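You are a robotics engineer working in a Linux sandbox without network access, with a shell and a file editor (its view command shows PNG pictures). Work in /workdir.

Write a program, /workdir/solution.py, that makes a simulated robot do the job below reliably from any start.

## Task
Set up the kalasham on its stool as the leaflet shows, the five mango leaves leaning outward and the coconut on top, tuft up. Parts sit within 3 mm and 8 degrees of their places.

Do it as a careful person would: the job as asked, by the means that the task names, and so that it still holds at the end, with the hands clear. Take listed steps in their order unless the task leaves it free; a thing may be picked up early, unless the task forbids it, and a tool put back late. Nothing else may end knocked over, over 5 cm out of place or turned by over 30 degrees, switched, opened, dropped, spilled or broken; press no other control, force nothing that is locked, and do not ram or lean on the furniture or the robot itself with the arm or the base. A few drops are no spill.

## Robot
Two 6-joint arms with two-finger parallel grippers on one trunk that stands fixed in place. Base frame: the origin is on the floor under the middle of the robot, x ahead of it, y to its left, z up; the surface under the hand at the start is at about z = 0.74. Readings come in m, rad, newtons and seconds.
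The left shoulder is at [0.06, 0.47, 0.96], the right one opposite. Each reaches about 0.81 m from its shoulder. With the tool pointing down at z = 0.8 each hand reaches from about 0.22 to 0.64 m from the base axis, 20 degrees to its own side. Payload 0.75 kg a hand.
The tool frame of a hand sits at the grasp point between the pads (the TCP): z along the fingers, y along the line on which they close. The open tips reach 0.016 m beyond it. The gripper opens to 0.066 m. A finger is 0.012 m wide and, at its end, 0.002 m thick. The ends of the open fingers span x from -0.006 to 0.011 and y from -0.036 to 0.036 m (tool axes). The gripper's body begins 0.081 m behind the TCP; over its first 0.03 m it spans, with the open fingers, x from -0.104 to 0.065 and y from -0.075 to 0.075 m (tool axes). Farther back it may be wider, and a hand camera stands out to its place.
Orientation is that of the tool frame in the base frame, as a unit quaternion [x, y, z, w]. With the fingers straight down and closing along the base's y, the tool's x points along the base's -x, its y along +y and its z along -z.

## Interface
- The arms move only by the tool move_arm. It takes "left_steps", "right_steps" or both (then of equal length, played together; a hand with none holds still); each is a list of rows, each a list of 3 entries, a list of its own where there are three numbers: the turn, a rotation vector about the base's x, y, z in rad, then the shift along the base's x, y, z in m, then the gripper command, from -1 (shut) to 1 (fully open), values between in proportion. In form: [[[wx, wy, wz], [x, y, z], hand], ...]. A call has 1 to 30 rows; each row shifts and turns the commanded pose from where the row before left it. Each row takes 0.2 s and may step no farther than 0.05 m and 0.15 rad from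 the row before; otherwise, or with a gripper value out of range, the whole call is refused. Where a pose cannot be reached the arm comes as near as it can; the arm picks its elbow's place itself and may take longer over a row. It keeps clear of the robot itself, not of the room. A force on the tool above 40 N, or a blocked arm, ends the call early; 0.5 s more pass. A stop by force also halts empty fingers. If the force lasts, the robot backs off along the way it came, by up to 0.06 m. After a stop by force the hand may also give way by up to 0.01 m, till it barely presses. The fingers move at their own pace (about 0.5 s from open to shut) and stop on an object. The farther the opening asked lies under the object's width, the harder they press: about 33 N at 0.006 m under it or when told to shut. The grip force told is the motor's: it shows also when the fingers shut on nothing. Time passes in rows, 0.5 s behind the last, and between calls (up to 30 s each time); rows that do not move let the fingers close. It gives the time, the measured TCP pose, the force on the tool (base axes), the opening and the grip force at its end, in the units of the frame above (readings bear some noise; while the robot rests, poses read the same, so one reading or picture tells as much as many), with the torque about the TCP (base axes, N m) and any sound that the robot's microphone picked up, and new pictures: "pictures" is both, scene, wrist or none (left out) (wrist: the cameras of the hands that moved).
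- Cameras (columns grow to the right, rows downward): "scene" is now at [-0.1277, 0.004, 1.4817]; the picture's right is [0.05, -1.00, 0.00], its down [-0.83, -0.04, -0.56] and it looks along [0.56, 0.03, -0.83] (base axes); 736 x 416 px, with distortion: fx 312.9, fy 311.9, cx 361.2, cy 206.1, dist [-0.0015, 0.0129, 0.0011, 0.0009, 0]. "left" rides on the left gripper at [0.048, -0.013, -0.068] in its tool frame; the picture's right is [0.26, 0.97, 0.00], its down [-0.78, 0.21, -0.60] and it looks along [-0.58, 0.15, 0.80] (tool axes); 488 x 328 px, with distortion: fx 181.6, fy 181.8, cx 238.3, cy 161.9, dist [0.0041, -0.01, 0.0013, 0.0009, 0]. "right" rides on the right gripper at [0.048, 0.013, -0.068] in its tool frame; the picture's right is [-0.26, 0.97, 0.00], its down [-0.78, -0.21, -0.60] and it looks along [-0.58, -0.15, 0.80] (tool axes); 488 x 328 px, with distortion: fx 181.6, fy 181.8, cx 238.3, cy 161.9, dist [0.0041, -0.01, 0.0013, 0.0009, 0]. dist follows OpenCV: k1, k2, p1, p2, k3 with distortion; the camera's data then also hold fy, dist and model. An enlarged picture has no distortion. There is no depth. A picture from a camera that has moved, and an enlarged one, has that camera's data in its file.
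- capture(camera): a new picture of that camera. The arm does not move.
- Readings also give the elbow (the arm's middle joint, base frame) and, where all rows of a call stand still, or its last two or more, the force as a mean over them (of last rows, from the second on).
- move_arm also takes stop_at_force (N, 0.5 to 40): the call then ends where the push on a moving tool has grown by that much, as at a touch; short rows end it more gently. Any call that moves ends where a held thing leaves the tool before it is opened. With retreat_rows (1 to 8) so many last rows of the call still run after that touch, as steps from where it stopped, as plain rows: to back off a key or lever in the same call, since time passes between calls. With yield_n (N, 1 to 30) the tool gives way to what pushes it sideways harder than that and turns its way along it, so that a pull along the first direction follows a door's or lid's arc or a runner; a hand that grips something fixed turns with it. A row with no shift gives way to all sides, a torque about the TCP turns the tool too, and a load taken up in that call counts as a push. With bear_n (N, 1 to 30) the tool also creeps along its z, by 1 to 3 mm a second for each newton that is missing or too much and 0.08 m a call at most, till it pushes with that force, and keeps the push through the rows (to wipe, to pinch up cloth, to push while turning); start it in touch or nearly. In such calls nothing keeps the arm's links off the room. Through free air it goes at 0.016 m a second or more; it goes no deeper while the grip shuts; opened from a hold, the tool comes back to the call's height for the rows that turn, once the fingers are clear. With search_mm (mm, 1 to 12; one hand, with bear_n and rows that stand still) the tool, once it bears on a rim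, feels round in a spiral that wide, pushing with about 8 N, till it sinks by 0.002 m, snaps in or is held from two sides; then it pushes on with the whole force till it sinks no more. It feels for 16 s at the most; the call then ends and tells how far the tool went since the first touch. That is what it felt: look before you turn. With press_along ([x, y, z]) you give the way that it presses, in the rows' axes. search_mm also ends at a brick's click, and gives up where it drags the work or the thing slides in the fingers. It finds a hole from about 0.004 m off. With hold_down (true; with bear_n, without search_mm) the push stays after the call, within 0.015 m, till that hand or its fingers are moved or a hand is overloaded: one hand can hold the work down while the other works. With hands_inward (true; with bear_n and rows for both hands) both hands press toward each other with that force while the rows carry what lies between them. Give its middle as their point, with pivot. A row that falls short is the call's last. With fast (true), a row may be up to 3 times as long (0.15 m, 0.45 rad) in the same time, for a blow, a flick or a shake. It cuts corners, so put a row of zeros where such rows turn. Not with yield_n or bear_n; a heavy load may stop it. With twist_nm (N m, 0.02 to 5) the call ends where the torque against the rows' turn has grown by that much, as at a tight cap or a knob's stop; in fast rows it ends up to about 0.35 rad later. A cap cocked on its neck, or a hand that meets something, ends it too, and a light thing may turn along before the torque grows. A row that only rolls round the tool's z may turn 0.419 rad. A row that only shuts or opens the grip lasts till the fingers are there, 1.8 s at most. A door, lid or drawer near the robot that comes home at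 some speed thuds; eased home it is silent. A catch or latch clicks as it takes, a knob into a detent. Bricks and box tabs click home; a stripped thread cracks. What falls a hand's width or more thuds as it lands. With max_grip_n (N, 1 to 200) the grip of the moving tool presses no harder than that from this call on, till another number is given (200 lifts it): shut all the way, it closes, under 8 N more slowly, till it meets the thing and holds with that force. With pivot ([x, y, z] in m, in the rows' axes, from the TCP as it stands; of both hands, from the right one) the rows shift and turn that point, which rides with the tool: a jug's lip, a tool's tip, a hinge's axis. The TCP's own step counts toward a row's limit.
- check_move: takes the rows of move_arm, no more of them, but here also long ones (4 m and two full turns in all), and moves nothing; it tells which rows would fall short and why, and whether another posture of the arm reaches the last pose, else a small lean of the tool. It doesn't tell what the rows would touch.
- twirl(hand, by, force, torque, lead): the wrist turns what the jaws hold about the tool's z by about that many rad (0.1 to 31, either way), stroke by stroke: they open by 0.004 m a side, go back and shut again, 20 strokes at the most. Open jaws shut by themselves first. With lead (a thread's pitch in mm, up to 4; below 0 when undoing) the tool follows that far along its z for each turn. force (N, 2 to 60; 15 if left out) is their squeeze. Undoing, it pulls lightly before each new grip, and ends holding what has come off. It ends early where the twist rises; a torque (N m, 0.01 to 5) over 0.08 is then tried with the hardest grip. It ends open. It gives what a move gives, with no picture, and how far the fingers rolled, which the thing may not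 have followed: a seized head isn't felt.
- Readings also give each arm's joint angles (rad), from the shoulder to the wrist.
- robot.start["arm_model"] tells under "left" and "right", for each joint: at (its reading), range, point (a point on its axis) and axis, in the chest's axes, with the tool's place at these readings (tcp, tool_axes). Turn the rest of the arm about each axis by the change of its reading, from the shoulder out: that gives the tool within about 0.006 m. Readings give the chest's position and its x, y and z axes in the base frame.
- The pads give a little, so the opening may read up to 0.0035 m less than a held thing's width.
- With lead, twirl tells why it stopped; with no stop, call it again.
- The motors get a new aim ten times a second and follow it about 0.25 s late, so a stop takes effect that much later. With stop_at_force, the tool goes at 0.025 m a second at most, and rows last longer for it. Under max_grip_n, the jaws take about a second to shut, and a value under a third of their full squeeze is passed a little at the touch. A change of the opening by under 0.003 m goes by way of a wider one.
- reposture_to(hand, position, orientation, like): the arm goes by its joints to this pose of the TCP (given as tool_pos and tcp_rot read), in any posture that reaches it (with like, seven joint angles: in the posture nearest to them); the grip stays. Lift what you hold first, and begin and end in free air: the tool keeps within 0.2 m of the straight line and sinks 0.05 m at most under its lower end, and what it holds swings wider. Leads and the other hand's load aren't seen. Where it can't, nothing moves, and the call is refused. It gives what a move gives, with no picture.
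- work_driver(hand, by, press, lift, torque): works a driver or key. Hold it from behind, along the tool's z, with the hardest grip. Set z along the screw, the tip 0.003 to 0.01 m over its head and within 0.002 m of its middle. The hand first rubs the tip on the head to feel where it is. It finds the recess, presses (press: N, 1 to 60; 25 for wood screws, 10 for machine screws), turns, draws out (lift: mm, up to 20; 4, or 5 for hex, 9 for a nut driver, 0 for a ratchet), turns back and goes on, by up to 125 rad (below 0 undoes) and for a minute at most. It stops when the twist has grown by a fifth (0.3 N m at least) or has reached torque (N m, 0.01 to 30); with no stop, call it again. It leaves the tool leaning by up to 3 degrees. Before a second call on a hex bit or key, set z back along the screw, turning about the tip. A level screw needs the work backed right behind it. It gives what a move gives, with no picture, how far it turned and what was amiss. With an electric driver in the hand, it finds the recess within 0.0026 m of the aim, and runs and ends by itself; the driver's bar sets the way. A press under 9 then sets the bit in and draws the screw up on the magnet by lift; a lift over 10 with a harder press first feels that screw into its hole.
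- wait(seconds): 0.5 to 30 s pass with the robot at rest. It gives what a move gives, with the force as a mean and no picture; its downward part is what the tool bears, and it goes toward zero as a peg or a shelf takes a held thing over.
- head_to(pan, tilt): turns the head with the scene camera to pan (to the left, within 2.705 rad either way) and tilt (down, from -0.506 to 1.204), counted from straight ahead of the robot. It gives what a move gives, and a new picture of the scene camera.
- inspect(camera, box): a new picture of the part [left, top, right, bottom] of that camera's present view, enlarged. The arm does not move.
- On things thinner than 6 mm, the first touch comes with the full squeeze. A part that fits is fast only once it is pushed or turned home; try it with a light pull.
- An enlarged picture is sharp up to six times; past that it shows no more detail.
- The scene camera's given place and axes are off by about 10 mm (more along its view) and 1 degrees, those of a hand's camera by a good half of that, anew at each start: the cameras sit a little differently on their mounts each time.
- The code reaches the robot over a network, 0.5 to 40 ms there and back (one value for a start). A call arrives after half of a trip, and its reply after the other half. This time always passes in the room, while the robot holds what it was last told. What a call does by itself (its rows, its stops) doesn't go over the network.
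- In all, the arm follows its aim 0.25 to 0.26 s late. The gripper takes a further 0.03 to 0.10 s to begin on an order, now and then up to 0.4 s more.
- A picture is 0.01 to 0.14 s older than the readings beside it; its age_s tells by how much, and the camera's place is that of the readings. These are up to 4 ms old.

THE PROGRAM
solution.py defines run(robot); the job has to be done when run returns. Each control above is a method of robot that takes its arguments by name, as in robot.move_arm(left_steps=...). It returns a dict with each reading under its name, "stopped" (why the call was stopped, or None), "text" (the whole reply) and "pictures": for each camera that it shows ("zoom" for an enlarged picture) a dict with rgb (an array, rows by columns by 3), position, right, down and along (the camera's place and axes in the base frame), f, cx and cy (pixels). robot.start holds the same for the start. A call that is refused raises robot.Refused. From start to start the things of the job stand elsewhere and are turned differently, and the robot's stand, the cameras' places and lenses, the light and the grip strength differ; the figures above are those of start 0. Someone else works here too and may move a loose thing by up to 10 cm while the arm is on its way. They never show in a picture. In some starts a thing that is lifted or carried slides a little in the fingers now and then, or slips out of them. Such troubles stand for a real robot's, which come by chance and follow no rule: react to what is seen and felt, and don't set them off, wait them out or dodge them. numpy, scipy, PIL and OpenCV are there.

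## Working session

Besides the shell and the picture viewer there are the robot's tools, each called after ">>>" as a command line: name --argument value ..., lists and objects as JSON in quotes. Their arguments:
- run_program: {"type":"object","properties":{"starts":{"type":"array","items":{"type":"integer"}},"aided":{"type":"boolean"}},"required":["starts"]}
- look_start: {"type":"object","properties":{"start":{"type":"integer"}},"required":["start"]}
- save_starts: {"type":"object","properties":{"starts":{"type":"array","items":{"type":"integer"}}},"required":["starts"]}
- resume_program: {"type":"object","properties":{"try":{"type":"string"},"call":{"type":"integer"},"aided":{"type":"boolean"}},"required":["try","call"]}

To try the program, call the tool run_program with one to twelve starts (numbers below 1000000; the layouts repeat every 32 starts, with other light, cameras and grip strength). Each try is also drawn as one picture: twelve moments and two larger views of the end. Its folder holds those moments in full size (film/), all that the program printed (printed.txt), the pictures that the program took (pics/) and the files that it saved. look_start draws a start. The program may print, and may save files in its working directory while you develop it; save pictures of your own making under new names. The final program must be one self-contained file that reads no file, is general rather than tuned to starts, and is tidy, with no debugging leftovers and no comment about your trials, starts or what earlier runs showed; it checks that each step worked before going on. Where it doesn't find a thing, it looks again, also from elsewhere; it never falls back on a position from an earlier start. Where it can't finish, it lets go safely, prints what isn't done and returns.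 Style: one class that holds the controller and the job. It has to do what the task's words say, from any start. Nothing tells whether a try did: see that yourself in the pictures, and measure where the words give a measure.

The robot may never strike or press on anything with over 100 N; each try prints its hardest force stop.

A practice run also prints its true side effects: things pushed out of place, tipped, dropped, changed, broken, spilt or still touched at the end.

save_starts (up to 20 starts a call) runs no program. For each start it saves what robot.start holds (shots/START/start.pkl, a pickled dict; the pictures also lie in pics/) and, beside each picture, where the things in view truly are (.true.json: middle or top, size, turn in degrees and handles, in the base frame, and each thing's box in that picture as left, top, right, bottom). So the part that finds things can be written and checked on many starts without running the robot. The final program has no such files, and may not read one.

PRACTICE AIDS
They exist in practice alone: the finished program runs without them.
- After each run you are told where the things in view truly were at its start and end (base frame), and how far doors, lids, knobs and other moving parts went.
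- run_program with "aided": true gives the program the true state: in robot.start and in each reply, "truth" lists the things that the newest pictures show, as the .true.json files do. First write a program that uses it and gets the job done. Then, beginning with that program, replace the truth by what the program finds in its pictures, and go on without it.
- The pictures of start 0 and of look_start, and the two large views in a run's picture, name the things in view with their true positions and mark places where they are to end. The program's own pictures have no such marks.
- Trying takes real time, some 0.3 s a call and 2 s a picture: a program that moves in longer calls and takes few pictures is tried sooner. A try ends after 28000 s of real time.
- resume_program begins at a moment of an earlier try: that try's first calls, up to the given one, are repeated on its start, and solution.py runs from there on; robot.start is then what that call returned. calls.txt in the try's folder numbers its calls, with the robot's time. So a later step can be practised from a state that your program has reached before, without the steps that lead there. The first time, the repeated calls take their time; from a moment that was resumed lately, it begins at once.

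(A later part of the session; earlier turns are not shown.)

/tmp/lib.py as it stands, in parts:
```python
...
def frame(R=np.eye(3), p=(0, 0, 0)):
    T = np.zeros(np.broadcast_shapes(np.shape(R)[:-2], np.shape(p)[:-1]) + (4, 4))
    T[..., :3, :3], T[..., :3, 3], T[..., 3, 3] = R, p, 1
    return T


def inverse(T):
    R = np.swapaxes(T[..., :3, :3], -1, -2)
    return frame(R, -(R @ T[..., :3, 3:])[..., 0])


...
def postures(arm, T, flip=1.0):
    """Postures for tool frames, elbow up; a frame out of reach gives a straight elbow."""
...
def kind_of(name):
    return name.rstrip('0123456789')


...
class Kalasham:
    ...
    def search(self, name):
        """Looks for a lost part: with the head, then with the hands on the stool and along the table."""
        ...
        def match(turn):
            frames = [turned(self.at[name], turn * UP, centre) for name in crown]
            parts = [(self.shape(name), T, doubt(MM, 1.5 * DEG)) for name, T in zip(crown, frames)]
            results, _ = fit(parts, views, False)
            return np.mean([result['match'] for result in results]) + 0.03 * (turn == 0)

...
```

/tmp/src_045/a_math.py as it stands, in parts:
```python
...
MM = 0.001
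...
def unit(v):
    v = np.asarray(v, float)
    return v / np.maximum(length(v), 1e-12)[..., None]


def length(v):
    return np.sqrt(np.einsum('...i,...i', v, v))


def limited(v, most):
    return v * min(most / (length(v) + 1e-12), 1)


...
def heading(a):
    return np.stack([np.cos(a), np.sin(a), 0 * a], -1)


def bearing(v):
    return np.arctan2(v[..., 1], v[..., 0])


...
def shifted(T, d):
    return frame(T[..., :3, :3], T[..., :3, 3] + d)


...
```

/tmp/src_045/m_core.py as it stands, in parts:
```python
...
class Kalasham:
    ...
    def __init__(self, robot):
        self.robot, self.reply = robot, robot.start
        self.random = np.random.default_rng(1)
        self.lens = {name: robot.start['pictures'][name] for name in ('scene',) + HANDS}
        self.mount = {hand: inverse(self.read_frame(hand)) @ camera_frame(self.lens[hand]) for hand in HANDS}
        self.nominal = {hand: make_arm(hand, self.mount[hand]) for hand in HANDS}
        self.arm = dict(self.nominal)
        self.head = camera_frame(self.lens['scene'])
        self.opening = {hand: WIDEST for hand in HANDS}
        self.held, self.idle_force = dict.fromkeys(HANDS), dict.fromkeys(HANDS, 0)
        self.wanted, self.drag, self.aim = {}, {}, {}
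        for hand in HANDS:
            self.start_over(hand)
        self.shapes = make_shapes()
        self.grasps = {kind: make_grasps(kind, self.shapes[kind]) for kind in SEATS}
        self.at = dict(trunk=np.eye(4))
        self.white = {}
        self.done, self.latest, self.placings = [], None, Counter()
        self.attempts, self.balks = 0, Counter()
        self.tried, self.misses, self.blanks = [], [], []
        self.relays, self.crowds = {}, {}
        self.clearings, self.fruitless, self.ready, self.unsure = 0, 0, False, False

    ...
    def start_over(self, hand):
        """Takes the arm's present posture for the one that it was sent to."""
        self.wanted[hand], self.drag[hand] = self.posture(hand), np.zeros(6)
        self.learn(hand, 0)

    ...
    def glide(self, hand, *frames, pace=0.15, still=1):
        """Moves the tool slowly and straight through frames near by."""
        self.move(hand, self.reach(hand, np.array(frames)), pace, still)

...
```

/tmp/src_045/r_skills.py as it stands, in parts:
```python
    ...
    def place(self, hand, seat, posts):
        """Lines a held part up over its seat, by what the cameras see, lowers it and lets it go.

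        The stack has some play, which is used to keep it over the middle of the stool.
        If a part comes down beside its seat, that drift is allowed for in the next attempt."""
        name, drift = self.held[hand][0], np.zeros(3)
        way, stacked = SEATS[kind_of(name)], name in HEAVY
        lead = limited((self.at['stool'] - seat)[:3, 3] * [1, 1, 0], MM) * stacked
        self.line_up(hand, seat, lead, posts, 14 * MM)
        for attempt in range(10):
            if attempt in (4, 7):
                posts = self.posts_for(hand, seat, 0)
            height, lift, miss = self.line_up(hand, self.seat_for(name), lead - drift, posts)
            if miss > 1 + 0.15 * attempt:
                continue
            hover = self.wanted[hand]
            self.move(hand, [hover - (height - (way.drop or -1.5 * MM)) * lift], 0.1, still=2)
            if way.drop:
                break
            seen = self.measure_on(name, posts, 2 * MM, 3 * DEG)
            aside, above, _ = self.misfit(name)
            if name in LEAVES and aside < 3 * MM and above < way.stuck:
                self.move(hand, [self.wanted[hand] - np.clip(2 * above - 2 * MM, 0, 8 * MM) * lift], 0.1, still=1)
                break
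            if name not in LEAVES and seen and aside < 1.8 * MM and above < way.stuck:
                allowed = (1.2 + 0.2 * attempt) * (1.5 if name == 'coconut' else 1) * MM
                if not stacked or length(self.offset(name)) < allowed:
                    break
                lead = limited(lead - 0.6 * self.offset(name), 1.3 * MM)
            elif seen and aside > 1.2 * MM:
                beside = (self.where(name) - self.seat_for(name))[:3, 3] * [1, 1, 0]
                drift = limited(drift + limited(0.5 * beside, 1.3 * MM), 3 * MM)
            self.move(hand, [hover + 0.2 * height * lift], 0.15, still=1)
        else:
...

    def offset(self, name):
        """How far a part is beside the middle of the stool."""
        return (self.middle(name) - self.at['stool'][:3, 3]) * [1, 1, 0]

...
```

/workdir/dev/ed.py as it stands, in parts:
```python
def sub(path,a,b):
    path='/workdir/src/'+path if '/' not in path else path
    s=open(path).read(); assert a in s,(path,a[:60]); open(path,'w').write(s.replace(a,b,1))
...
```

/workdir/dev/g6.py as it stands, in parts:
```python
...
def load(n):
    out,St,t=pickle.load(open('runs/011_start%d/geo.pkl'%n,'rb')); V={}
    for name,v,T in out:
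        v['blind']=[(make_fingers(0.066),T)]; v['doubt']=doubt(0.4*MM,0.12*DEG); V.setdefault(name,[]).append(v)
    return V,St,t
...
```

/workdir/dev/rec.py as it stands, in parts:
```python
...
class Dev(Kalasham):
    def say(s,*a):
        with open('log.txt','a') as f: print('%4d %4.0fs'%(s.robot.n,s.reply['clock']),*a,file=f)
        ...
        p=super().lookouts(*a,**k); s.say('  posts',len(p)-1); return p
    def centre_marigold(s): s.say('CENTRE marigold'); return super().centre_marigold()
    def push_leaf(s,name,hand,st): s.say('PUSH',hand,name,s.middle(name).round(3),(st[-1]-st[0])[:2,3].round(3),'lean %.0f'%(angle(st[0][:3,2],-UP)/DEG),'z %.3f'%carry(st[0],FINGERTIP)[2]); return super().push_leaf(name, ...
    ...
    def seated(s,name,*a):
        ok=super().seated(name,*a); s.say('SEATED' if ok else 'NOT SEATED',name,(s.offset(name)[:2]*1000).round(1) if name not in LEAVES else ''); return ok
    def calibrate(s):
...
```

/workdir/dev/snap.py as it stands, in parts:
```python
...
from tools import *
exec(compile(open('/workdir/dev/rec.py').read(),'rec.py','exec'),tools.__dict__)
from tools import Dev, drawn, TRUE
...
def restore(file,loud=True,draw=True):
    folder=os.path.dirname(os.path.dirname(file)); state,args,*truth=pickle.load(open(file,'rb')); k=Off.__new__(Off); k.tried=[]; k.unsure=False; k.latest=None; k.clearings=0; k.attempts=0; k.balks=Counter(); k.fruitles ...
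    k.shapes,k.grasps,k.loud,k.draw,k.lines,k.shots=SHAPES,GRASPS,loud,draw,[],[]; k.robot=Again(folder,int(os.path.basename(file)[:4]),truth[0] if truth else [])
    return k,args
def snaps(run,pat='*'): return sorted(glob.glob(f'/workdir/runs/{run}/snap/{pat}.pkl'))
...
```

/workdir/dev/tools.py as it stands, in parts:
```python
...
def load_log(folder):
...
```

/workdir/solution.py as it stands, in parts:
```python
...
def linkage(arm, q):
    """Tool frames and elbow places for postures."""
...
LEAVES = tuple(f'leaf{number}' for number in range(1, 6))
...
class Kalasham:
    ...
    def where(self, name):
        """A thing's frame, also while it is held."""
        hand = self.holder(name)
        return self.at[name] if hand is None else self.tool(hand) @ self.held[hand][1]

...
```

```bash
cd /workdir; cat src/s_nudge.py; grep -n "def make_shapes" -A48 src/c_solids.py; awk '$1>=250 && $1<=330' runs/044_start1016/log.txt | cut -c1-150 | head -90
```

```text
    # ------------------------------------------------------------ moving what can't be grasped as it lies

    def best_swivel(self, name):
        """The turn about its belly, clear of other things, after which a lying pot or coconut is grasped best."""
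        T, things = self.at[name], self.solids(name, 'table', 'board')
        options = [(self.best_grasp(name, T, loyalty=0)[0] - 1, 0)]
        for way in (1, -1):
            for turn in way * np.arange(15, 271, 15) * DEG:
                goal = turned(T, turn * UP, carry(T, BELLY))
                if room(carry(goal, self.shape(name)['sparse']), things).min() < -3 * MM:
                    break
                options.append((self.best_grasp(name, goal, loyalty=0)[0] + abs(turn) / 2, turn))
        cost, turn = min(options)
        return turn if cost < np.inf else 0

    def swivel(self, name, turn):
        """Turns a lying pot or coconut as far as one stroke goes, with both fingertips pressed on top of its belly."""
        belly = carry(self.at[name], BELLY)
        hand = HANDS[int(belly[1] < 0)]
        ways = bearing(belly - self.arm[hand]['shoulder']) + np.sign(turn) * np.arange(-60, 61, 5) * DEG
        strokes = []
        for lean in np.arange(20, 61, 2.5) * DEG:
            R = axes(heading(ways) * np.sin(lean) - UP * np.cos(lean), heading(ways + np.pi / 2))
            tools = frame(R, belly + ROUND[name] * UP - R @ FINGER[2])
            q = postures(self.arm[hand], raised(tools, -10 * MM))
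            runs, count = label((slack(q) > 0.03) & (self.clearance(hand, q, self.solids(name), WIDEST) > 0))
            strokes += [tools[runs == run + 1] for run in range(count)]
        tools = max(strokes, key=len, default=[])
        if len(tools) < 3:
            raise Setback(f'the {name} is out of reach')
        spare = max(len(tools) - 2 - int(abs(turn) / (5 * DEG)), 0)
        tools = tools[spare // 2:len(tools) - spare // 2]
        self.rest(OTHER[hand])
        self.opening[hand] = WIDEST
        self.go(hand, self.reach(hand, raised(tools[0], 30 * MM)), still=2)
        self.settle(hand, raised(tools[0], 12 * MM), tools[0], limit=1.5 * MM)
        self.glide(hand, raised(tools[0], -15 * MM), still=1)
        self.glide(hand, *raised(tools, -15 * MM), pace=0.4)
        self.glide(hand, raised(tools[-1], 30 * MM), pace=0.25)

    def slides(self, name):
        """The shifts by which a lying leaf can slide toward or within the board's outline."""
        T, board = self.at[name], self.at['board']
        now = np.abs(into(board, self.middle(name))[:2])
        things = self.solids(name, 'table', 'board') if (now < [0.17, 0.4]).all() else self.solids(name, 'table')
        for way in heading(np.arange(12) * 30 * DEG + self.random.uniform(0, 1)):
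            shifts = np.outer(np.arange(11) * 10 * MM, way)
            free = room(carry(T, self.shape(name)['sparse']) + shifts[:, None], things).min(1)
            inside = np.abs(into(board, self.middle(name) + shifts)[:, :2]) < np.maximum([0.13, 0.36], now + 10 * MM)
            count = np.cumprod((free > min(free[0] - MM, 3 * MM)) & inside.all(1)).sum()
            yield from shifts[count - 1:1:-3] if count else ()

    def best_push(self, name):
        """The cost of grasping a leaf once it has been pushed as well as can be, the hand for that, and its stroke."""
        T, shape, things, options = self.at[name], self.shape(name), self.solids(name), []
        skin = carry(T, shape['skin'])
        centre = np.r_[skin[:, :2].mean(0), skin[:, 2].min()]
        R = axes(self.random.normal(0, 0.8, (3000, 3)) * [1, 1, 0] - UP, self.random.standard_normal((3000, 3)))
        high, aside = self.random.uniform(2, 12, len(R)) * MM, self.random.normal(0, 8, len(R)) * MM
        awkward = angle(R[:, :, 2], -UP) + high / (5 * MM) + np.abs(aside) / (8 * MM)
        for shift in self.slides(name):
            way, across = unit(shift), unit(np.cross(UP, shift))
            met = np.abs((skin - centre) @ across - aside[:, None]) < 5 * MM
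            met &= skin[:, 2] - centre[2] > high[:, None] + 2 * MM
            behind = np.where(met, (skin - centre) @ way, 1).min(1)
            tips = centre + np.outer(behind, way) + np.outer(aside, across) + np.outer(high, UP)
            strokes = shifted(frame(R, tips - R @ FINGERTIP)[:, None], np.linspace(-18 * MM * way, shift, 5))
            for hand in HANDS:
                ends = [strokes[:, 2], strokes[:, 4], raised(strokes[:, 4], 35 * MM)]
                way_in = [raised(strokes[:, 0], height * MM) for height in (0, 15, 35)]
                cost = self.ease(hand, way_in, things + [(shape, T)], 0)
                cost += self.ease(hand, ends, things, 0) + np.where(met.any(1), awkward, np.inf)
                if cost.min() < np.inf:
                    goal = lowered(shape, shifted(T, shift + 10 * MM * UP), -UP, self.ground())
                    options.append((cost.min() / 2 + min(self.foreseen(name, goal), 20), hand, strokes[cost.argmin()]))
        return min(options, key=lambda option: option[0], default=(np.inf, None, None))

    def push_leaf(self, name, hand, stroke):
        """Pushes a leaf along by its edge with the shut fingers."""
        self.rest(OTHER[hand])
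        self.grip(hand, 0)
        self.go(hand, self.reach(hand, raised(stroke[0], 35 * MM)), still=2)
        self.settle(hand, raised(stroke[0], 12 * MM), stroke[0], limit=1.5 * MM)
        self.glide(hand, *stroke, pace=0.25)
        self.glide(hand, stroke[-1] + (stroke[-2] - stroke[-1]) / 4, raised(stroke[-1], 35 * MM), pace=0.25)
        self.at[name] = shifted(self.at[name], (stroke[-1] - stroke[1])[:3, 3])
316:def make_shapes():
317-    return dict(
318-        ring=make_ring(), pot=make_pot(), marigold=make_marigold(), collar=make_collar(), leaf=make_leaf(),
319-        coconut=make_coconut(), stool=make_stool(),
320-        table=make_block((500, 620, 50), (275, 0, -59), 0.5), wall=make_block((1000, 50, 900), (0, -652, 0), 0.5),
321-        board=make_block((160, 390, 4.5), (0, 0, -4.5), 12 * MM), rack=make_block((15, 122, 8.5), (20, -260, 8.5)),
322-        stand=make_ring(34.0, 26.0, 9.0), leaflet=dict(make_block((3, 210, 149), (3, 0, 149), 12 * MM), page=True),
323-        trunk=make_block((150, 600, 440), (0, 0, 440), 0.5))
324-
325-
326-def room(P, things, cap=30 * MM):
327-    """Distance from each point to the nearest of the things (solid, frame); farther than cap counts as cap."""
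328-    flat = P.reshape(-1, 3)
329-    columns, out = np.ascontiguousarray(flat.T), np.full(len(flat), cap)
330-    least, most = columns.min(1, initial=9), columns.max(1, initial=-9)
331-    for shape, T in things:
332-        corners = carry(T, shape['corners'])
333-        low, high = corners.min(0) - cap, corners.max(0) + cap
334-        if (low > most).any() or (high < least).any():
335-            continue
336-        near = np.flatnonzero(((columns > low[:, None]) & (columns < high[:, None])).all(0))
337-        if len(near):
338-            out[near] = np.minimum(out[near], shape['distance']((flat.take(near, 0) - T[:3, 3]) @ T[:3, :3]))
339-    return out.reshape(P.shape[:-1])
340-
341-
342-def lowered(shape, T, way, things, start=25 * MM):
343-    """The frame moved along a downward way, from a little above, until the solid rests on one of the things."""
344-    P = carry(T, shape['skin'])
345-    P = P[P[:, 2] < P[:, 2].min() + 25 * MM]
346-    way = way / max(-way[2], 0.3)
347-    steps = np.arange(-start, 2 * start, 3 * MM)
348-    gaps = room(P[::len(P) // 200 + 1] + steps[:, None, None] * way, things, 6 * MM).min(1)
349-    free = np.flatnonzero((gaps[:-1] > 0) & (gaps[1:] <= 0))
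350-    if not len(free):
351-        return T
352-    i = free[np.abs(steps[free]).argmin()]
353-    return shifted(T, (steps[i] + 3 * MM * gaps[i] / (gaps[i] - gaps[i + 1])) * way)
354-
355-
 250  417s   fit collar 0.68 0.75/277 0.68/363 moved 3.8mm 1.0° 
 253  423s   settle x2 [ 0.7 -1.   0.8]
 255  427s   grip right miss [ 0.5 -0.6  0.6] -> [0.3 0.7 0.7] w 8.6 F 33.1 lean 21
 258  430s   load collar 0.64 0.76/115 0.65/317 tries 1 shift [0.3 0.5 2.4] turn [-0.  1.  0.] w 8.6 
 261  435s   load collar 0.70 0.74/114 0.73/321 tries 1 shift [-0.6  0.1 -1.3] turn [ 0. -1. -1.] w 8.6 
 261  435s   posts 1
 261  435s place right collar
 262  438s   settle x1 [0.6 0.6 0.4]
 267  446s   fit collar 0.62 0.60/319 0.77/117 0.71/274 moved 2.3mm 0.5° 
 267  446s   fit pot 0.62 0.71/150 0.44/25 0.80/205 moved 1.0mm 0.3° 
 268  448s   settle x1 [0.2 0.2 0.3]
 271  448s   fit collar 0.67 0.71/321 0.78/111 0.72/306 moved 1.4mm 0.3° 
 271  448s   fit pot 0.66 0.79/86 0.59/11 0.80/167 moved 0.3mm 0.2° 
 272  451s   settle x1 [-0.1  0.2  1. ]
 275  451s   fit collar 0.68 0.70/322 0.77/111 0.73/301 moved 0.1mm 0.0° 
 275  451s   fit pot 0.67 0.76/91 0.85/14 0.82/171 moved 0.2mm 0.1° 
 279  454s   fit collar 0.69 0.71/320 0.79/113 0.72/299 moved 0.3mm 0.1° 
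 279  454s   fit pot 0.55 0.79/68 0.41/8 0.75/75 moved 0.6mm 0.0° 
 279  454s   misfit collar [ 0.7 -0.1  0. ] 0.2°
 280  456s   grip right miss [1.1 0.1 2.6] -> [1.3 0.2 2.4] w 18.6 F 0.1 lean 29
 284  458s   fit collar 0.70 0.73/361 0.75/181 0.74/319 moved 0.6mm 0.4° 
 284  458s   fit pot 0.56 0.81/68 0.22/9 0.76/77 moved 0.2mm 0.2° 
 284  458s   misfit collar [ 0.8 -0.2 -0.3] 0.4°
 284  458s SEATED collar [-0.3 -0.6]
 288  468s   fit stool 0.76 0.77/138 moved 0.0mm 0.0° 
 291  474s   see leaf right ['leaf4 0.71 ']
 291  474s approach right leaf4 w2 tip [ 9.  0. 39.] cost 0.6
 294  481s   fit leaf4 0.54 0.95/57 0.54/33 moved 2.9mm 3.0° 
 297  488s   settle x2 [-0.1 -0.5 -0. ]
 299  492s   grip right miss [-0.8  0.2  0.1] -> [-0.  -0.1  0.5] w 1.7 F 33.1 lean 51
 302  494s   load leaf4 0.13 0.65/12 0.00/0 tries 13 shift [-0.  0.  0.] turn [  0. -36.   0.] w 1.7 
 305  498s   load leaf4 0.79 0.99/8 0.93/37 tries 1 shift [-0.4  0.   0.6] turn [-0.  2.  1.] w 1.7 
 308  514s   posts 1
 308  514s place right leaf4
 309  516s   settle x1 [-0.4  0.5  1.9]
 312  521s   fit leaf4 0.64 0.68/90 0.75/66 moved 2.8mm 0.9° 
 312  521s   fit collar 0.72 0.74/361 0.76/294 moved 0.2mm 0.3° 
 314  525s   settle x2 [ 0.4 -0.2 -0.1]
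 316  525s   fit leaf4 0.67 0.73/92 0.76/74 moved 0.7mm 0.2° 
 316  525s   fit collar 0.71 0.73/361 0.75/293 moved 0.2mm 0.1° 
 317  527s   settle x1 [ 0.1 -0.5 -0. ]
 319  527s   fit leaf4 0.68 0.75/92 0.76/74 moved 0.2mm 0.2° 
 319  527s   fit collar 0.69 0.72/360 0.73/293 moved 0.1mm 0.0° 
 322  530s   fit leaf4 0.66 0.77/72 0.70/56 moved 0.4mm 0.2° 
 322  530s   fit collar 0.72 0.72/358 0.78/288 moved 0.1mm 0.0° 
 322  530s   misfit leaf4 [-0.1 -1.1  0.3] 1.0°
 324  533s   grip right miss [ 0.9 -1.1  1.8] -> [ 0.1 -1.3 -0.3] w 11.4 F 0.1 lean 76
 327  535s   fit leaf4 0.68 0.75/90 0.77/58 moved 2.9mm 3.3° 
 327  535s   fit collar 0.73 0.74/358 0.78/290 moved 0.3mm 0.1° 
 327  535s   misfit leaf4 [-0.3 -0.2 -0.2] 3.4°
 327  535s SEATED leaf4 
 330  545s   fit stool 0.76 0.76/138 moved 0.0mm 0.0° 
```

View /workdir/runs/045_start1026/film.png

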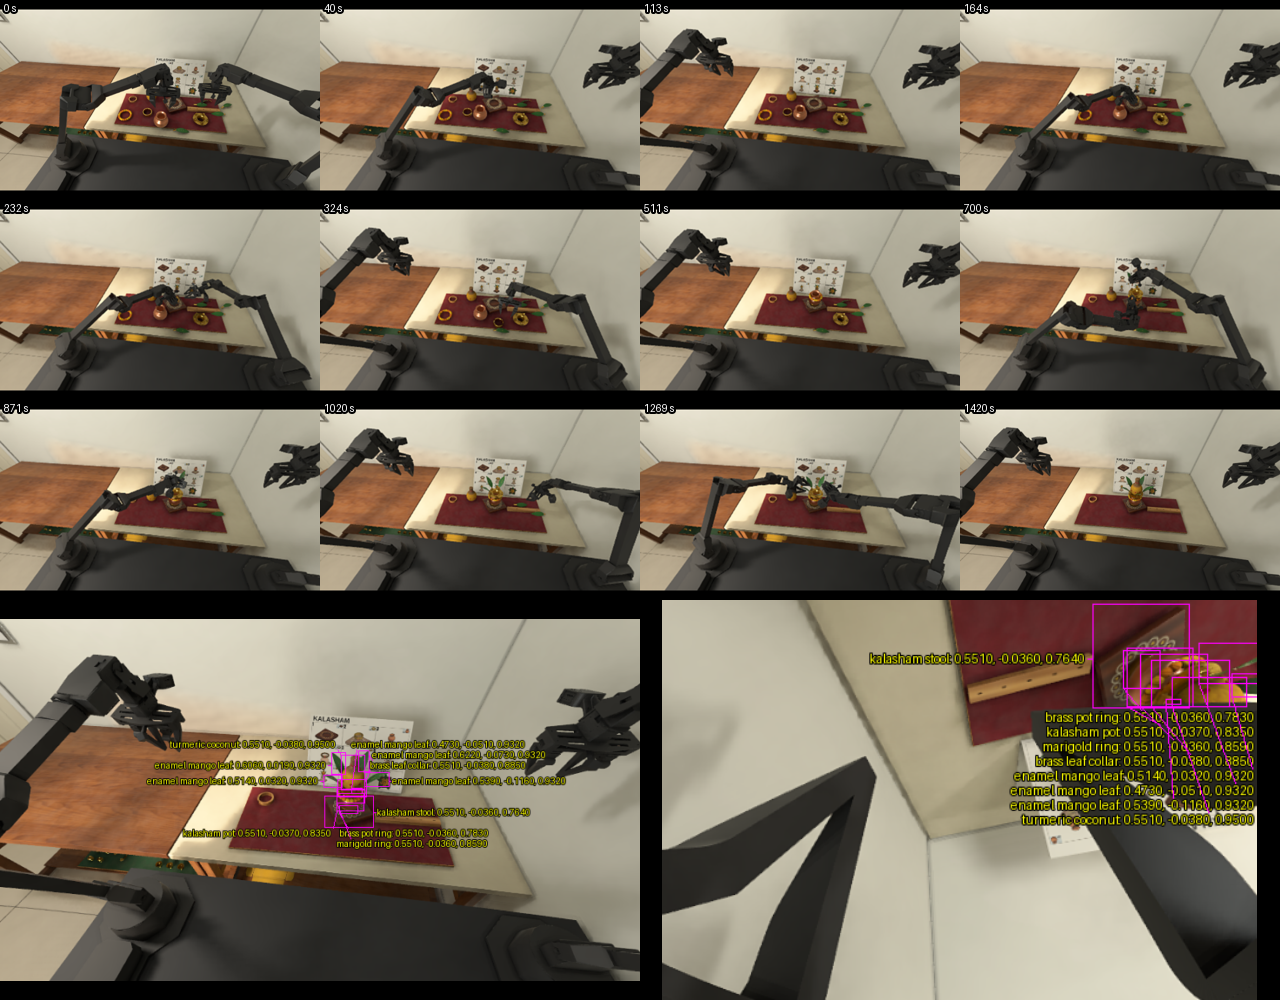

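```bash
cd /workdir; awk '{printf "%s:%s%s ", $1,$2,($4=="inspect"?"i":"")} NR>=235{exit}' runs/045_start1026/calls.txt | fold -w 200; echo; ls runs/045_start1026/pics | head -8; cat runs/045_start1026/pics/$(ls runs/045_start1026/pics | grep json | sed -n 60p); grep -n "def make_ring" -A8 src/c_solids.py; grep -n "def make_pot" -A14 src/c_solids.py;  grep -n "def make_stool" -A16 src/c_solids.py; grep -l "passed its limit" runs/*/printed.txt runs/*/log.txt | tr '\n' ' '
```

```text
1:3.4 2:5.3 3:7.2 4:9.4 5:11.3 6:13.2 7:13.3i 8:13.3i 9:13.3i 10:13.4i 11:13.4i 12:13.4i 13:13.5i 14:13.5i 15:13.6i 16:16.2i 17:21.7 18:21.7i 19:26.7 20:26.7i 21:33.4 22:35.1 23:35.1i 24:40.3 25:40.4i
 26:44.4 27:44.4i 28:51.0 29:51.0i 30:55.0 31:55.1i 32:58.3 33:58.3i 34:61.5 35:66.3 36:66.3i 37:69.8 38:69.8i 39:76.5 40:78.2 41:78.2i 42:81.3 43:81.3i 44:87.1 45:87.2i 46:89.3 47:89.3i 48:93.0 49:93
.0i 50:99.0 51:99.0i 52:102.1 53:113.0i 54:113.1i 55:117.2 56:117.3i 57:120.8 58:120.8i 59:120.8i 60:122.8 61:125.0 62:127.1 63:129.1 64:130.8 65:133.3 66:133.4i 67:133.4i 68:138.0 69:140.6 70:140.6i 
71:140.7i 72:146.0 73:146.0i 74:148.5 75:150.6 76:152.8 77:154.9 78:157.0 79:158.9 80:163.7 81:167.7 82:167.7i 83:167.7i 84:167.9i 85:171.8 86:174.3 87:174.4i 88:174.4i 89:180.8 90:180.8i 91:183.3 92:
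185.4 93:187.5 94:189.7 95:191.8 96:193.9 97:194.0i 98:194.0i 99:194.1i 100:196.2 101:201.9 102:207.2 103:207.3i 104:207.3i 105:207.4i 106:213.0 107:215.6 108:215.7i 109:215.7i 110:220.4 111:220.5i 11
2:223.7 113:225.8 114:228.0 115:230.1 116:232.2 117:234.4 118:234.4i 119:234.5i 120:234.5i 121:236.7 122:241.0 123:245.7 124:245.7i 125:245.7i 126:245.9i 127:251.2 128:253.8 129:253.9i 130:253.9i 131:
258.9 132:258.9i 133:261.3 134:263.4 135:265.6 136:267.7 137:269.9 138:272.0 139:272.0i 140:272.1i 141:272.1i 142:274.4 143:278.7 144:283.6 145:283.7i 146:283.7i 147:283.8i 148:291.7 149:298.0 150:300
.4 151:302.5 152:304.2 153:305.6 154:307.6 155:309.6 156:315.9 157:315.9i 158:316.0i 159:319.8 160:319.8i 161:323.8 162:323.8i 163:323.8i 164:325.9 165:328.0 166:330.1 167:332.1 168:333.8 169:336.3 17
0:336.4i 171:336.4i 172:342.3 173:345.3 174:345.3i 175:350.5 176:350.5i 177:354.7 178:354.7i 179:357.2 180:359.4 181:361.5 182:363.6 183:365.8 184:367.9 185:367.9i 186:368.0i 187:372.1 188:372.1i 189:
374.4 190:374.5i 191:374.5i 192:378.7 193:378.7i 194:380.8 195:382.7 196:382.7i 197:382.8i 198:386.9 199:386.9i 200:392.3 201:396.5 202:396.5i 203:396.6i 204:400.1 205:400.1i 206:403.7 207:407.8 208:4
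07.8i 209:407.8i 210:409.8 211:412.1 212:414.0 213:415.8 214:418.5 215:418.5i 216:418.6i 217:421.3 218:421.3i 219:421.4i 220:423.9 221:424.0i 222:424.0i 223:430.6 224:430.6i 225:433.0 226:435.1 227:43
5.2i 228:435.2i 229:435.2i 230:437.6 231:437.6i 232:437.6i 233:437.6i 234:439.7 235:441.7 
000_left.json
000_left.png
000_right.json
000_right.png
000_scene.json
000_scene.png
009_zoom.json
009_zoom.png
{"position": [-0.1163, 0.0102, 1.4971], "right": [0.111, -0.9938, 0.0], "down": [-0.7121, -0.0796, -0.6975], "along": [0.6932, 0.0775, -0.7166], "f": 1714.7, "cx": 126.9, "cy": 127.5, "age_s": 0.033}178:def make_ring(outer=35.0, inner=30.0, half=11.0, bevel=1.2):
179-    """The origin is in its middle."""
180-    outline = [(inner, -half), (outer - bevel, -half), (outer, bevel - half), (outer, half - bevel),
181-               (outer - bevel, half), (inner, half)]
182-    creases = [(inner, -half), (inner, half), (outer, bevel - half), (outer, half - bevel)]
183-    side = [(outer, 2 - half), (outer, half - 2)]
184-    return lathe(np.array(outline) * MM, np.array(creases) * MM, [np.array(side) * MM])
185-
186-
187:def make_pot(foot=(26.0, 4.0), belly=(32.2, 39.8, 47.7, 49.9, 45.8, 36.9, 30.1), neck=(27.5, 27.5), lip=34.2,
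188-             mouth=(31.05, 24.5, 91.7), top=99.0):
189-    side = smooth(np.column_stack([belly + neck, (5, 14, 28, 43, 58, 69, 75, 81, 89)]))
190-    outline = np.vstack([[(0, 0), (foot[0], 0), foot], side, [(lip, top), (mouth[0], top), mouth[1:], (mouth[1], 78),
191-                                                               (44, 50), (40, 22), (24, 5), (0, 5)]])
192-    return lathe(outline * MM, np.array([(lip, top), (mouth[0], top), mouth[1:]]) * MM, [side * MM])
193-
194-
195-def make_marigold(radius=43.8, tube=8.0):
196-    """The origin is in its middle."""
197-    a = np.linspace(-np.pi, np.pi, 61)
198-    shape = lathe(np.column_stack([radius + tube * np.cos(a), tube * np.sin(a)]) * MM, [], [])
199-
200-    def edges(eye):
201-        P, T, kind = circle(radius * MM, 0, 60)
226:def make_stool(side=144.0, slab=19.5, recess=35.6, depth=6.0):
227-    """The origin is in the middle of its top."""
228-    top = make_block((side / 2, side / 2, slab / 2), (0, 0, -slab / 2))
229-    whole = make_block((side / 2, side / 2, 15), (0, 0, -15))
230-    lines = joined([top['edges'](None), circle(recess * MM, 0), circle(recess * MM, -depth * MM)])
231-
232-    def distance(P):
233-        hollow = np.minimum(recess * MM - length(P[..., :2]), P[..., 2] + depth * MM)
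234-        return np.maximum(whole['distance'](P), hollow)
235-
236-    return solid(distance, lambda eye: lines, whole['skin'])
237-
238-
239-# The gripper's parts in the tool's frame, in mm. A finger's y counts from its pad.
240-FINGER = np.array([(x, y, z)
241-                   for xs, ys, z in (((-3, 9), (0, 2), 16), ((-29, 35), (2, 25), -52), ((-30, 33), (2, 27), -81))
242-                   for x in xs for y in ys]) * MM
runs/045_start1024/printed.txt runs/045_start1026/printed.txt runs/016_start32/log.txt runs/033_start262/log.txt runs/033_start279/log.txt runs/040_start403/log.txt runs/044_start1042/log.txt 
```

```bash
cd /workdir; export OMP_NUM_THREADS=1 OPENBLAS_NUM_THREADS=1; cat > /tmp/w4.py <<'E'
import sys,json,re; sys.path.insert(0,'/workdir/dev')
from snap import *
k,_=restore(snaps('044_start1042','0577_advance')[0])
def cam(f):
    d=json.load(open(f)); return d,frame(np.column_stack([d['right'],d['down'],d['along']]),d['position'])
for run,lo,hi in (('045_start1026',60,160),):
    fs=sorted(glob.glob(f'/workdir/runs/{run}/pics/*_zoom.json'))
    for f in fs:
        n=int(os.path.basename(f).split('_')[0]); d,T=cam(f)
        if lo<=n<=hi and d['position'][2]<1.4:
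            tool=T@inverse(k.mount['left']); q=postures(k.nominal['left'],tool)
            if tool[1,3]>-0.2: print(n,tool[:3,3],tool[:3,2].round(2),'left elbow %.2f'%q[2], q)
rows=[]
for run in sorted(glob.glob('/workdir/runs/04[34]_*')):
    L=load_log(run); hand=None
    for line in open(run+'/log.txt'):
        m=re.search(r'place (left|right) (\w+)',line)
        if m: hand,name=m.groups(); first=True
        if 'SEATED' in line or 'SETBACK' in line: hand=None
        m=re.match(r'\s*(\d+)\s+\d+s\s+settle x(\d)',line)
        if m and hand: rows.append((L[int(m[1])][2][hand+'_joint angles'][3],int(m[2]),kind_of(name),hand,run[-4:]))
e=np.array([r[0] for r in rows]); c=np.array([r[1] for r in rows])
for a,b in zip((0,.35,.45,.5,.55,.6,.7,.8,1,1.3),(.35,.45,.5,.55,.6,.7,.8,1,1.3,3)):
    s=(e>=a)&(e<b); print(a,b,s.sum(),'mean settles %.1f'%c[s].mean() if s.any() else '', 'x6: %d'%(c[s]==6).sum(), sorted({r[2:] for r,t in zip(rows,s) if t}) if b<=.6 else '')
E
python3 /tmp/w4.py
```

```text
61 [ 0.569 -0.105  0.911] [-0.05  0.52 -0.85] left elbow 0.20 [-0.919  1.232  0.197  0.342  2.165  1.394]
64 [ 0.551 -0.147  0.911] [-0.02  0.61 -0.79] left elbow 0.20 [-0.982  1.252  0.197  0.425  2.228 -1.366]
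70 [0.438 0.208 0.916] [ 0.11 -0.38 -0.92] left elbow 1.79 [-0.481  0.255  1.787 -0.391  0.845 -1.861]
73 [0.432 0.206 0.826] [-0.21 -0.49 -0.85] left elbow 1.68 [-0.383  0.56   1.682 -0.669  1.024 -1.156]
82 [0.419 0.182 0.829] [-0.27 -0.44 -0.86] left elbow 1.61 [-0.453  0.587  1.611 -0.615  1.089 -1.135]
88 [ 0.522 -0.044  0.823] [ 0.24 -0.47 -0.85] left elbow 0.64 [-0.793  1.099  0.639 -0.206  0.882 -2.706]
91 [ 0.566 -0.146  0.835] [-0.11  0.89 -0.44] left elbow 0.20 [-0.984  1.412  0.197  0.708  2.472  1.908]
102 [0.532 0.218 1.024] [-0.24 -0.49 -0.84] left elbow 0.66 [-0.289  0.74   0.663 -0.583  1.802 -1.573]
109 [ 0.523 -0.042  0.822] [ 0.24 -0.46 -0.85] left elbow 0.63 [-0.79   1.104  0.632 -0.204  0.89  -2.696]
111 [ 0.548 -0.114  0.847] [ 0.24  0.73 -0.64] left elbow 0.20 [-1.029  1.357  0.197  0.751  2.109  2.56 ]
120 [ 0.529 -0.043  0.822] [ 0.24 -0.47 -0.85] left elbow 0.58 [-0.784  1.132  0.578 -0.202  0.909 -2.699]
121 [ 0.548 -0.113  0.847] [ 0.24  0.73 -0.63] left elbow 0.20 [-1.028  1.357  0.197  0.753  2.108  2.561]
127 [0.536 0.211 0.92 ] [-0.35 -0.4  -0.85] left elbow 0.67 [-0.319  0.916  0.674 -0.517  1.76  -1.166]
133 [ 0.524 -0.043  0.82 ] [ 0.24 -0.45 -0.86] left elbow 0.58 [-0.794  1.13   0.581 -0.184  0.926 -2.716]
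136 [ 0.569 -0.115  0.843] [-0.16  0.8  -0.58] left elbow 0.20 [-0.942  1.374  0.197  0.531  2.401  1.553]
145 [ 0.528 -0.044  0.822] [ 0.24 -0.47 -0.85] left elbow 0.58 [-0.787  1.131  0.58  -0.203  0.906 -2.694]
146 [ 0.57  -0.114  0.843] [-0.16  0.8  -0.58] left elbow 0.20 [-0.941  1.375  0.197  0.533  2.401  1.553]
151 [0.533 0.23  0.966] [-0.34 -0.4  -0.85] left elbow 0.65 [-0.289  0.845  0.654 -0.523  1.845 -1.183]
157 [ 0.523 -0.042  0.819] [ 0.24 -0.45 -0.86] left elbow 0.61 [-0.794  1.117  0.608 -0.183  0.909 -2.713]
160 [ 0.574 -0.104  0.876] [ 0.04  0.32 -0.95] left elbow 0.20 [-0.9    1.245  0.197  0.246  1.919 -2.759]
0 0.35 0  x6: 0 []
0.35 0.45 0  x6: 0 []
0.45 0.5 2 mean settles 3.0 x6: 0 [('leaf', 'left', '1020')]
0.5 0.55 1 mean settles 3.0 x6: 0 [('leaf', 'left', '1020')]
0.55 0.6 2 mean settles 1.0 x6: 0 [('leaf', 'left', '1020'), ('ring', 'right', '1006')]
0.6 0.7 21 mean settles 3.4 x6: 3 
0.7 0.8 51 mean settles 3.0 x6: 11 
0.8 1 173 mean settles 2.7 x6: 20 
1 1.3 274 mean settles 2.7 x6: 26 
1.3 3 326 mean settles 2.2 x6: 15 
```

View /workdir/runs/045_start1024/film.png

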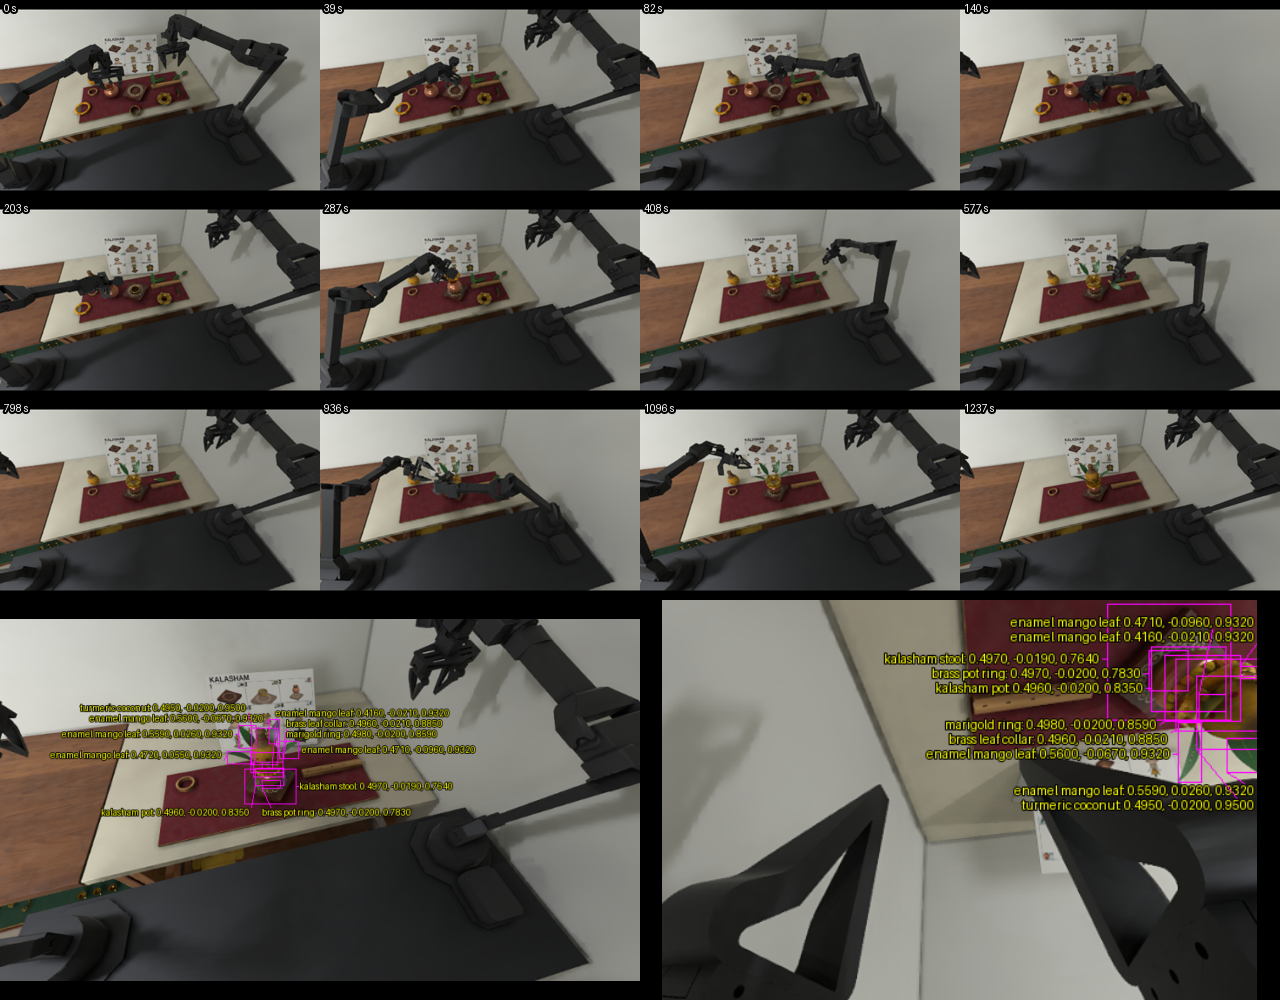

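```bash
cd /workdir; export OMP_NUM_THREADS=1 OPENBLAS_NUM_THREADS=1; cat > /tmp/e3.py <<'E'
import sys; sys.path.insert(0,'/workdir/dev')
from ed import *
sub('r_skills.py','''        The stack has some play, which is used to keep it over the middle of the stool.
''','''        The stack has some play, which is used to keep it over the middle of the stool; as a part comes down on an
        arc that ends nearer to the shoulder, it is aimed a little beyond.
''')
sub('r_skills.py','''        lead = limited((self.at['stool'] - seat)[:3, 3] * [1, 1, 0], MM) * stacked
''','''        beyond = 0.5 * MM * heading(bearing(seat[:3, 3] - self.arm[hand]['shoulder']))
        lead = limited((self.at['stool'] - seat)[:3, 3] * [1, 1, 0] + beyond, MM) * stacked
''')
sub('r_skills.py','''0, 8 * MM) * lift], 0.1, still=1)
                break
''','''0, 8 * MM) * lift], 0.1, still=1)
                self.centre_collar(hand)
                break
''')
sub('r_skills.py','''    def offset(self, name):
''','''    def centre_collar(self, hand):
        """Eases the collar back toward the middle of the stool, by the held leaf that has just gone into it."""
        name, offset = self.held[hand][0], self.offset('collar')
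        if length(offset) < 1.2 * MM:
            return
        # The stem has to cross the play of its socket before the collar follows.
        goal = self.where(name)[:3, 3] - limited(offset, 2.3 * MM) - 0.7 * MM * unit(offset)
        for _ in range(4):
            miss = np.maximum(self.where(name)[:3, 3] - goal, [-1, -1, 0])
            if length(miss) < 0.8 * MM:
                break
            self.glide(hand, shifted(linkage(self.arm[hand], self.wanted[hand])[0], -0.8 * miss), still=2)

    def offset(self, name):
''')
sub('m_core.py','''                self.start_over(hand)
                if 'left the tool' in self.reply['text']:
''','''                self.start_over(hand)
                self.attempts += 2
                if 'left the tool' in self.reply['text']:
''')
sub('/workdir/dev/rec.py','''    def centre_marigold(s):''','''    def centre_collar(s,hand):
        name=s.held[hand][0]; a=s.where(name); n=s.robot.n; o=s.offset('collar'); super().centre_collar(hand)
        s.say('EASE',hand,(o[:2]*1000).round(1),'x%d'%(s.robot.n-n),'moved',((s.where(name)-a)[:3,3]*1000).round(1))
    def centre_marigold(s):''')
sub('/workdir/dev/rec.py','''(s.offset(name)[:2]*1000).round(1) if name not in LEAVES else \'\')''','''(s.offset(name if name not in LEAVES else 'collar')[:2]*1000).round(1))''')
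E
python3 /tmp/e3.py; grep -n "^def limited\|^def heading\|^def bearing\|^def shifted\|^def unit" -A3 src/a_math.py; cat > /tmp/w5.py <<'E'
import sys; sys.path.insert(0,'/workdir/dev')
from snap import *
k,_=restore('/workdir/runs/044_start1016/snap/0322_measure.pkl')
k.posture=lambda hand,read=None: k.wanted[hand]
def play(hand,way,still=0,**o): print('rows',len(way),(np.array(way[-1])-k.wanted[hand])*1000); k.wanted[hand]=way[-1]
k.play=play
k.centre_collar('right'); k.at['collar']=shifted(k.at['collar'],np.array([-1,-1.5,0])*MM); k.centre_collar('right')
print(0.5*MM*heading(bearing(k.at['stool'][:3,3]-k.arm['right']['shoulder'])))
E
python3 /tmp/w5.py; dev/build.sh; python3 /tmp/lint.py | grep -v "unused local"; awk 'length>120' solution.py; dev/build.sh t1
```

```text
20:def unit(v):
21-    v = np.asarray(v, float)
22-    return v / np.maximum(length(v), 1e-12)[..., None]
23-
--
29:def limited(v, most):
30-    return v * min(most / (length(v) + 1e-12), 1)
31-
32-
--
59:def heading(a):
60-    return np.stack([np.cos(a), np.sin(a), 0 * a], -1)
61-
62-
63:def bearing(v):
64-    return np.arctan2(v[..., 1], v[..., 0])
65-
66-
--
101:def shifted(T, d):
102-    return frame(T[..., :3, :3], T[..., :3, 3] + d)
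103-
104-
EASE right [ 0.1 -0.4] x0 moved [0. 0. 0.]
rows 2 [ 2.875  4.491 -8.78   0.698 -4.626  1.695]
EASE right [-0.9 -1.9] x0 moved [ 1.   2.1 -0. ]
[0. 0. 0.]
unused globals {'Seat', 'run'}
unused methods {'__init__'} unset {'patience'} unread set() clash set()
```

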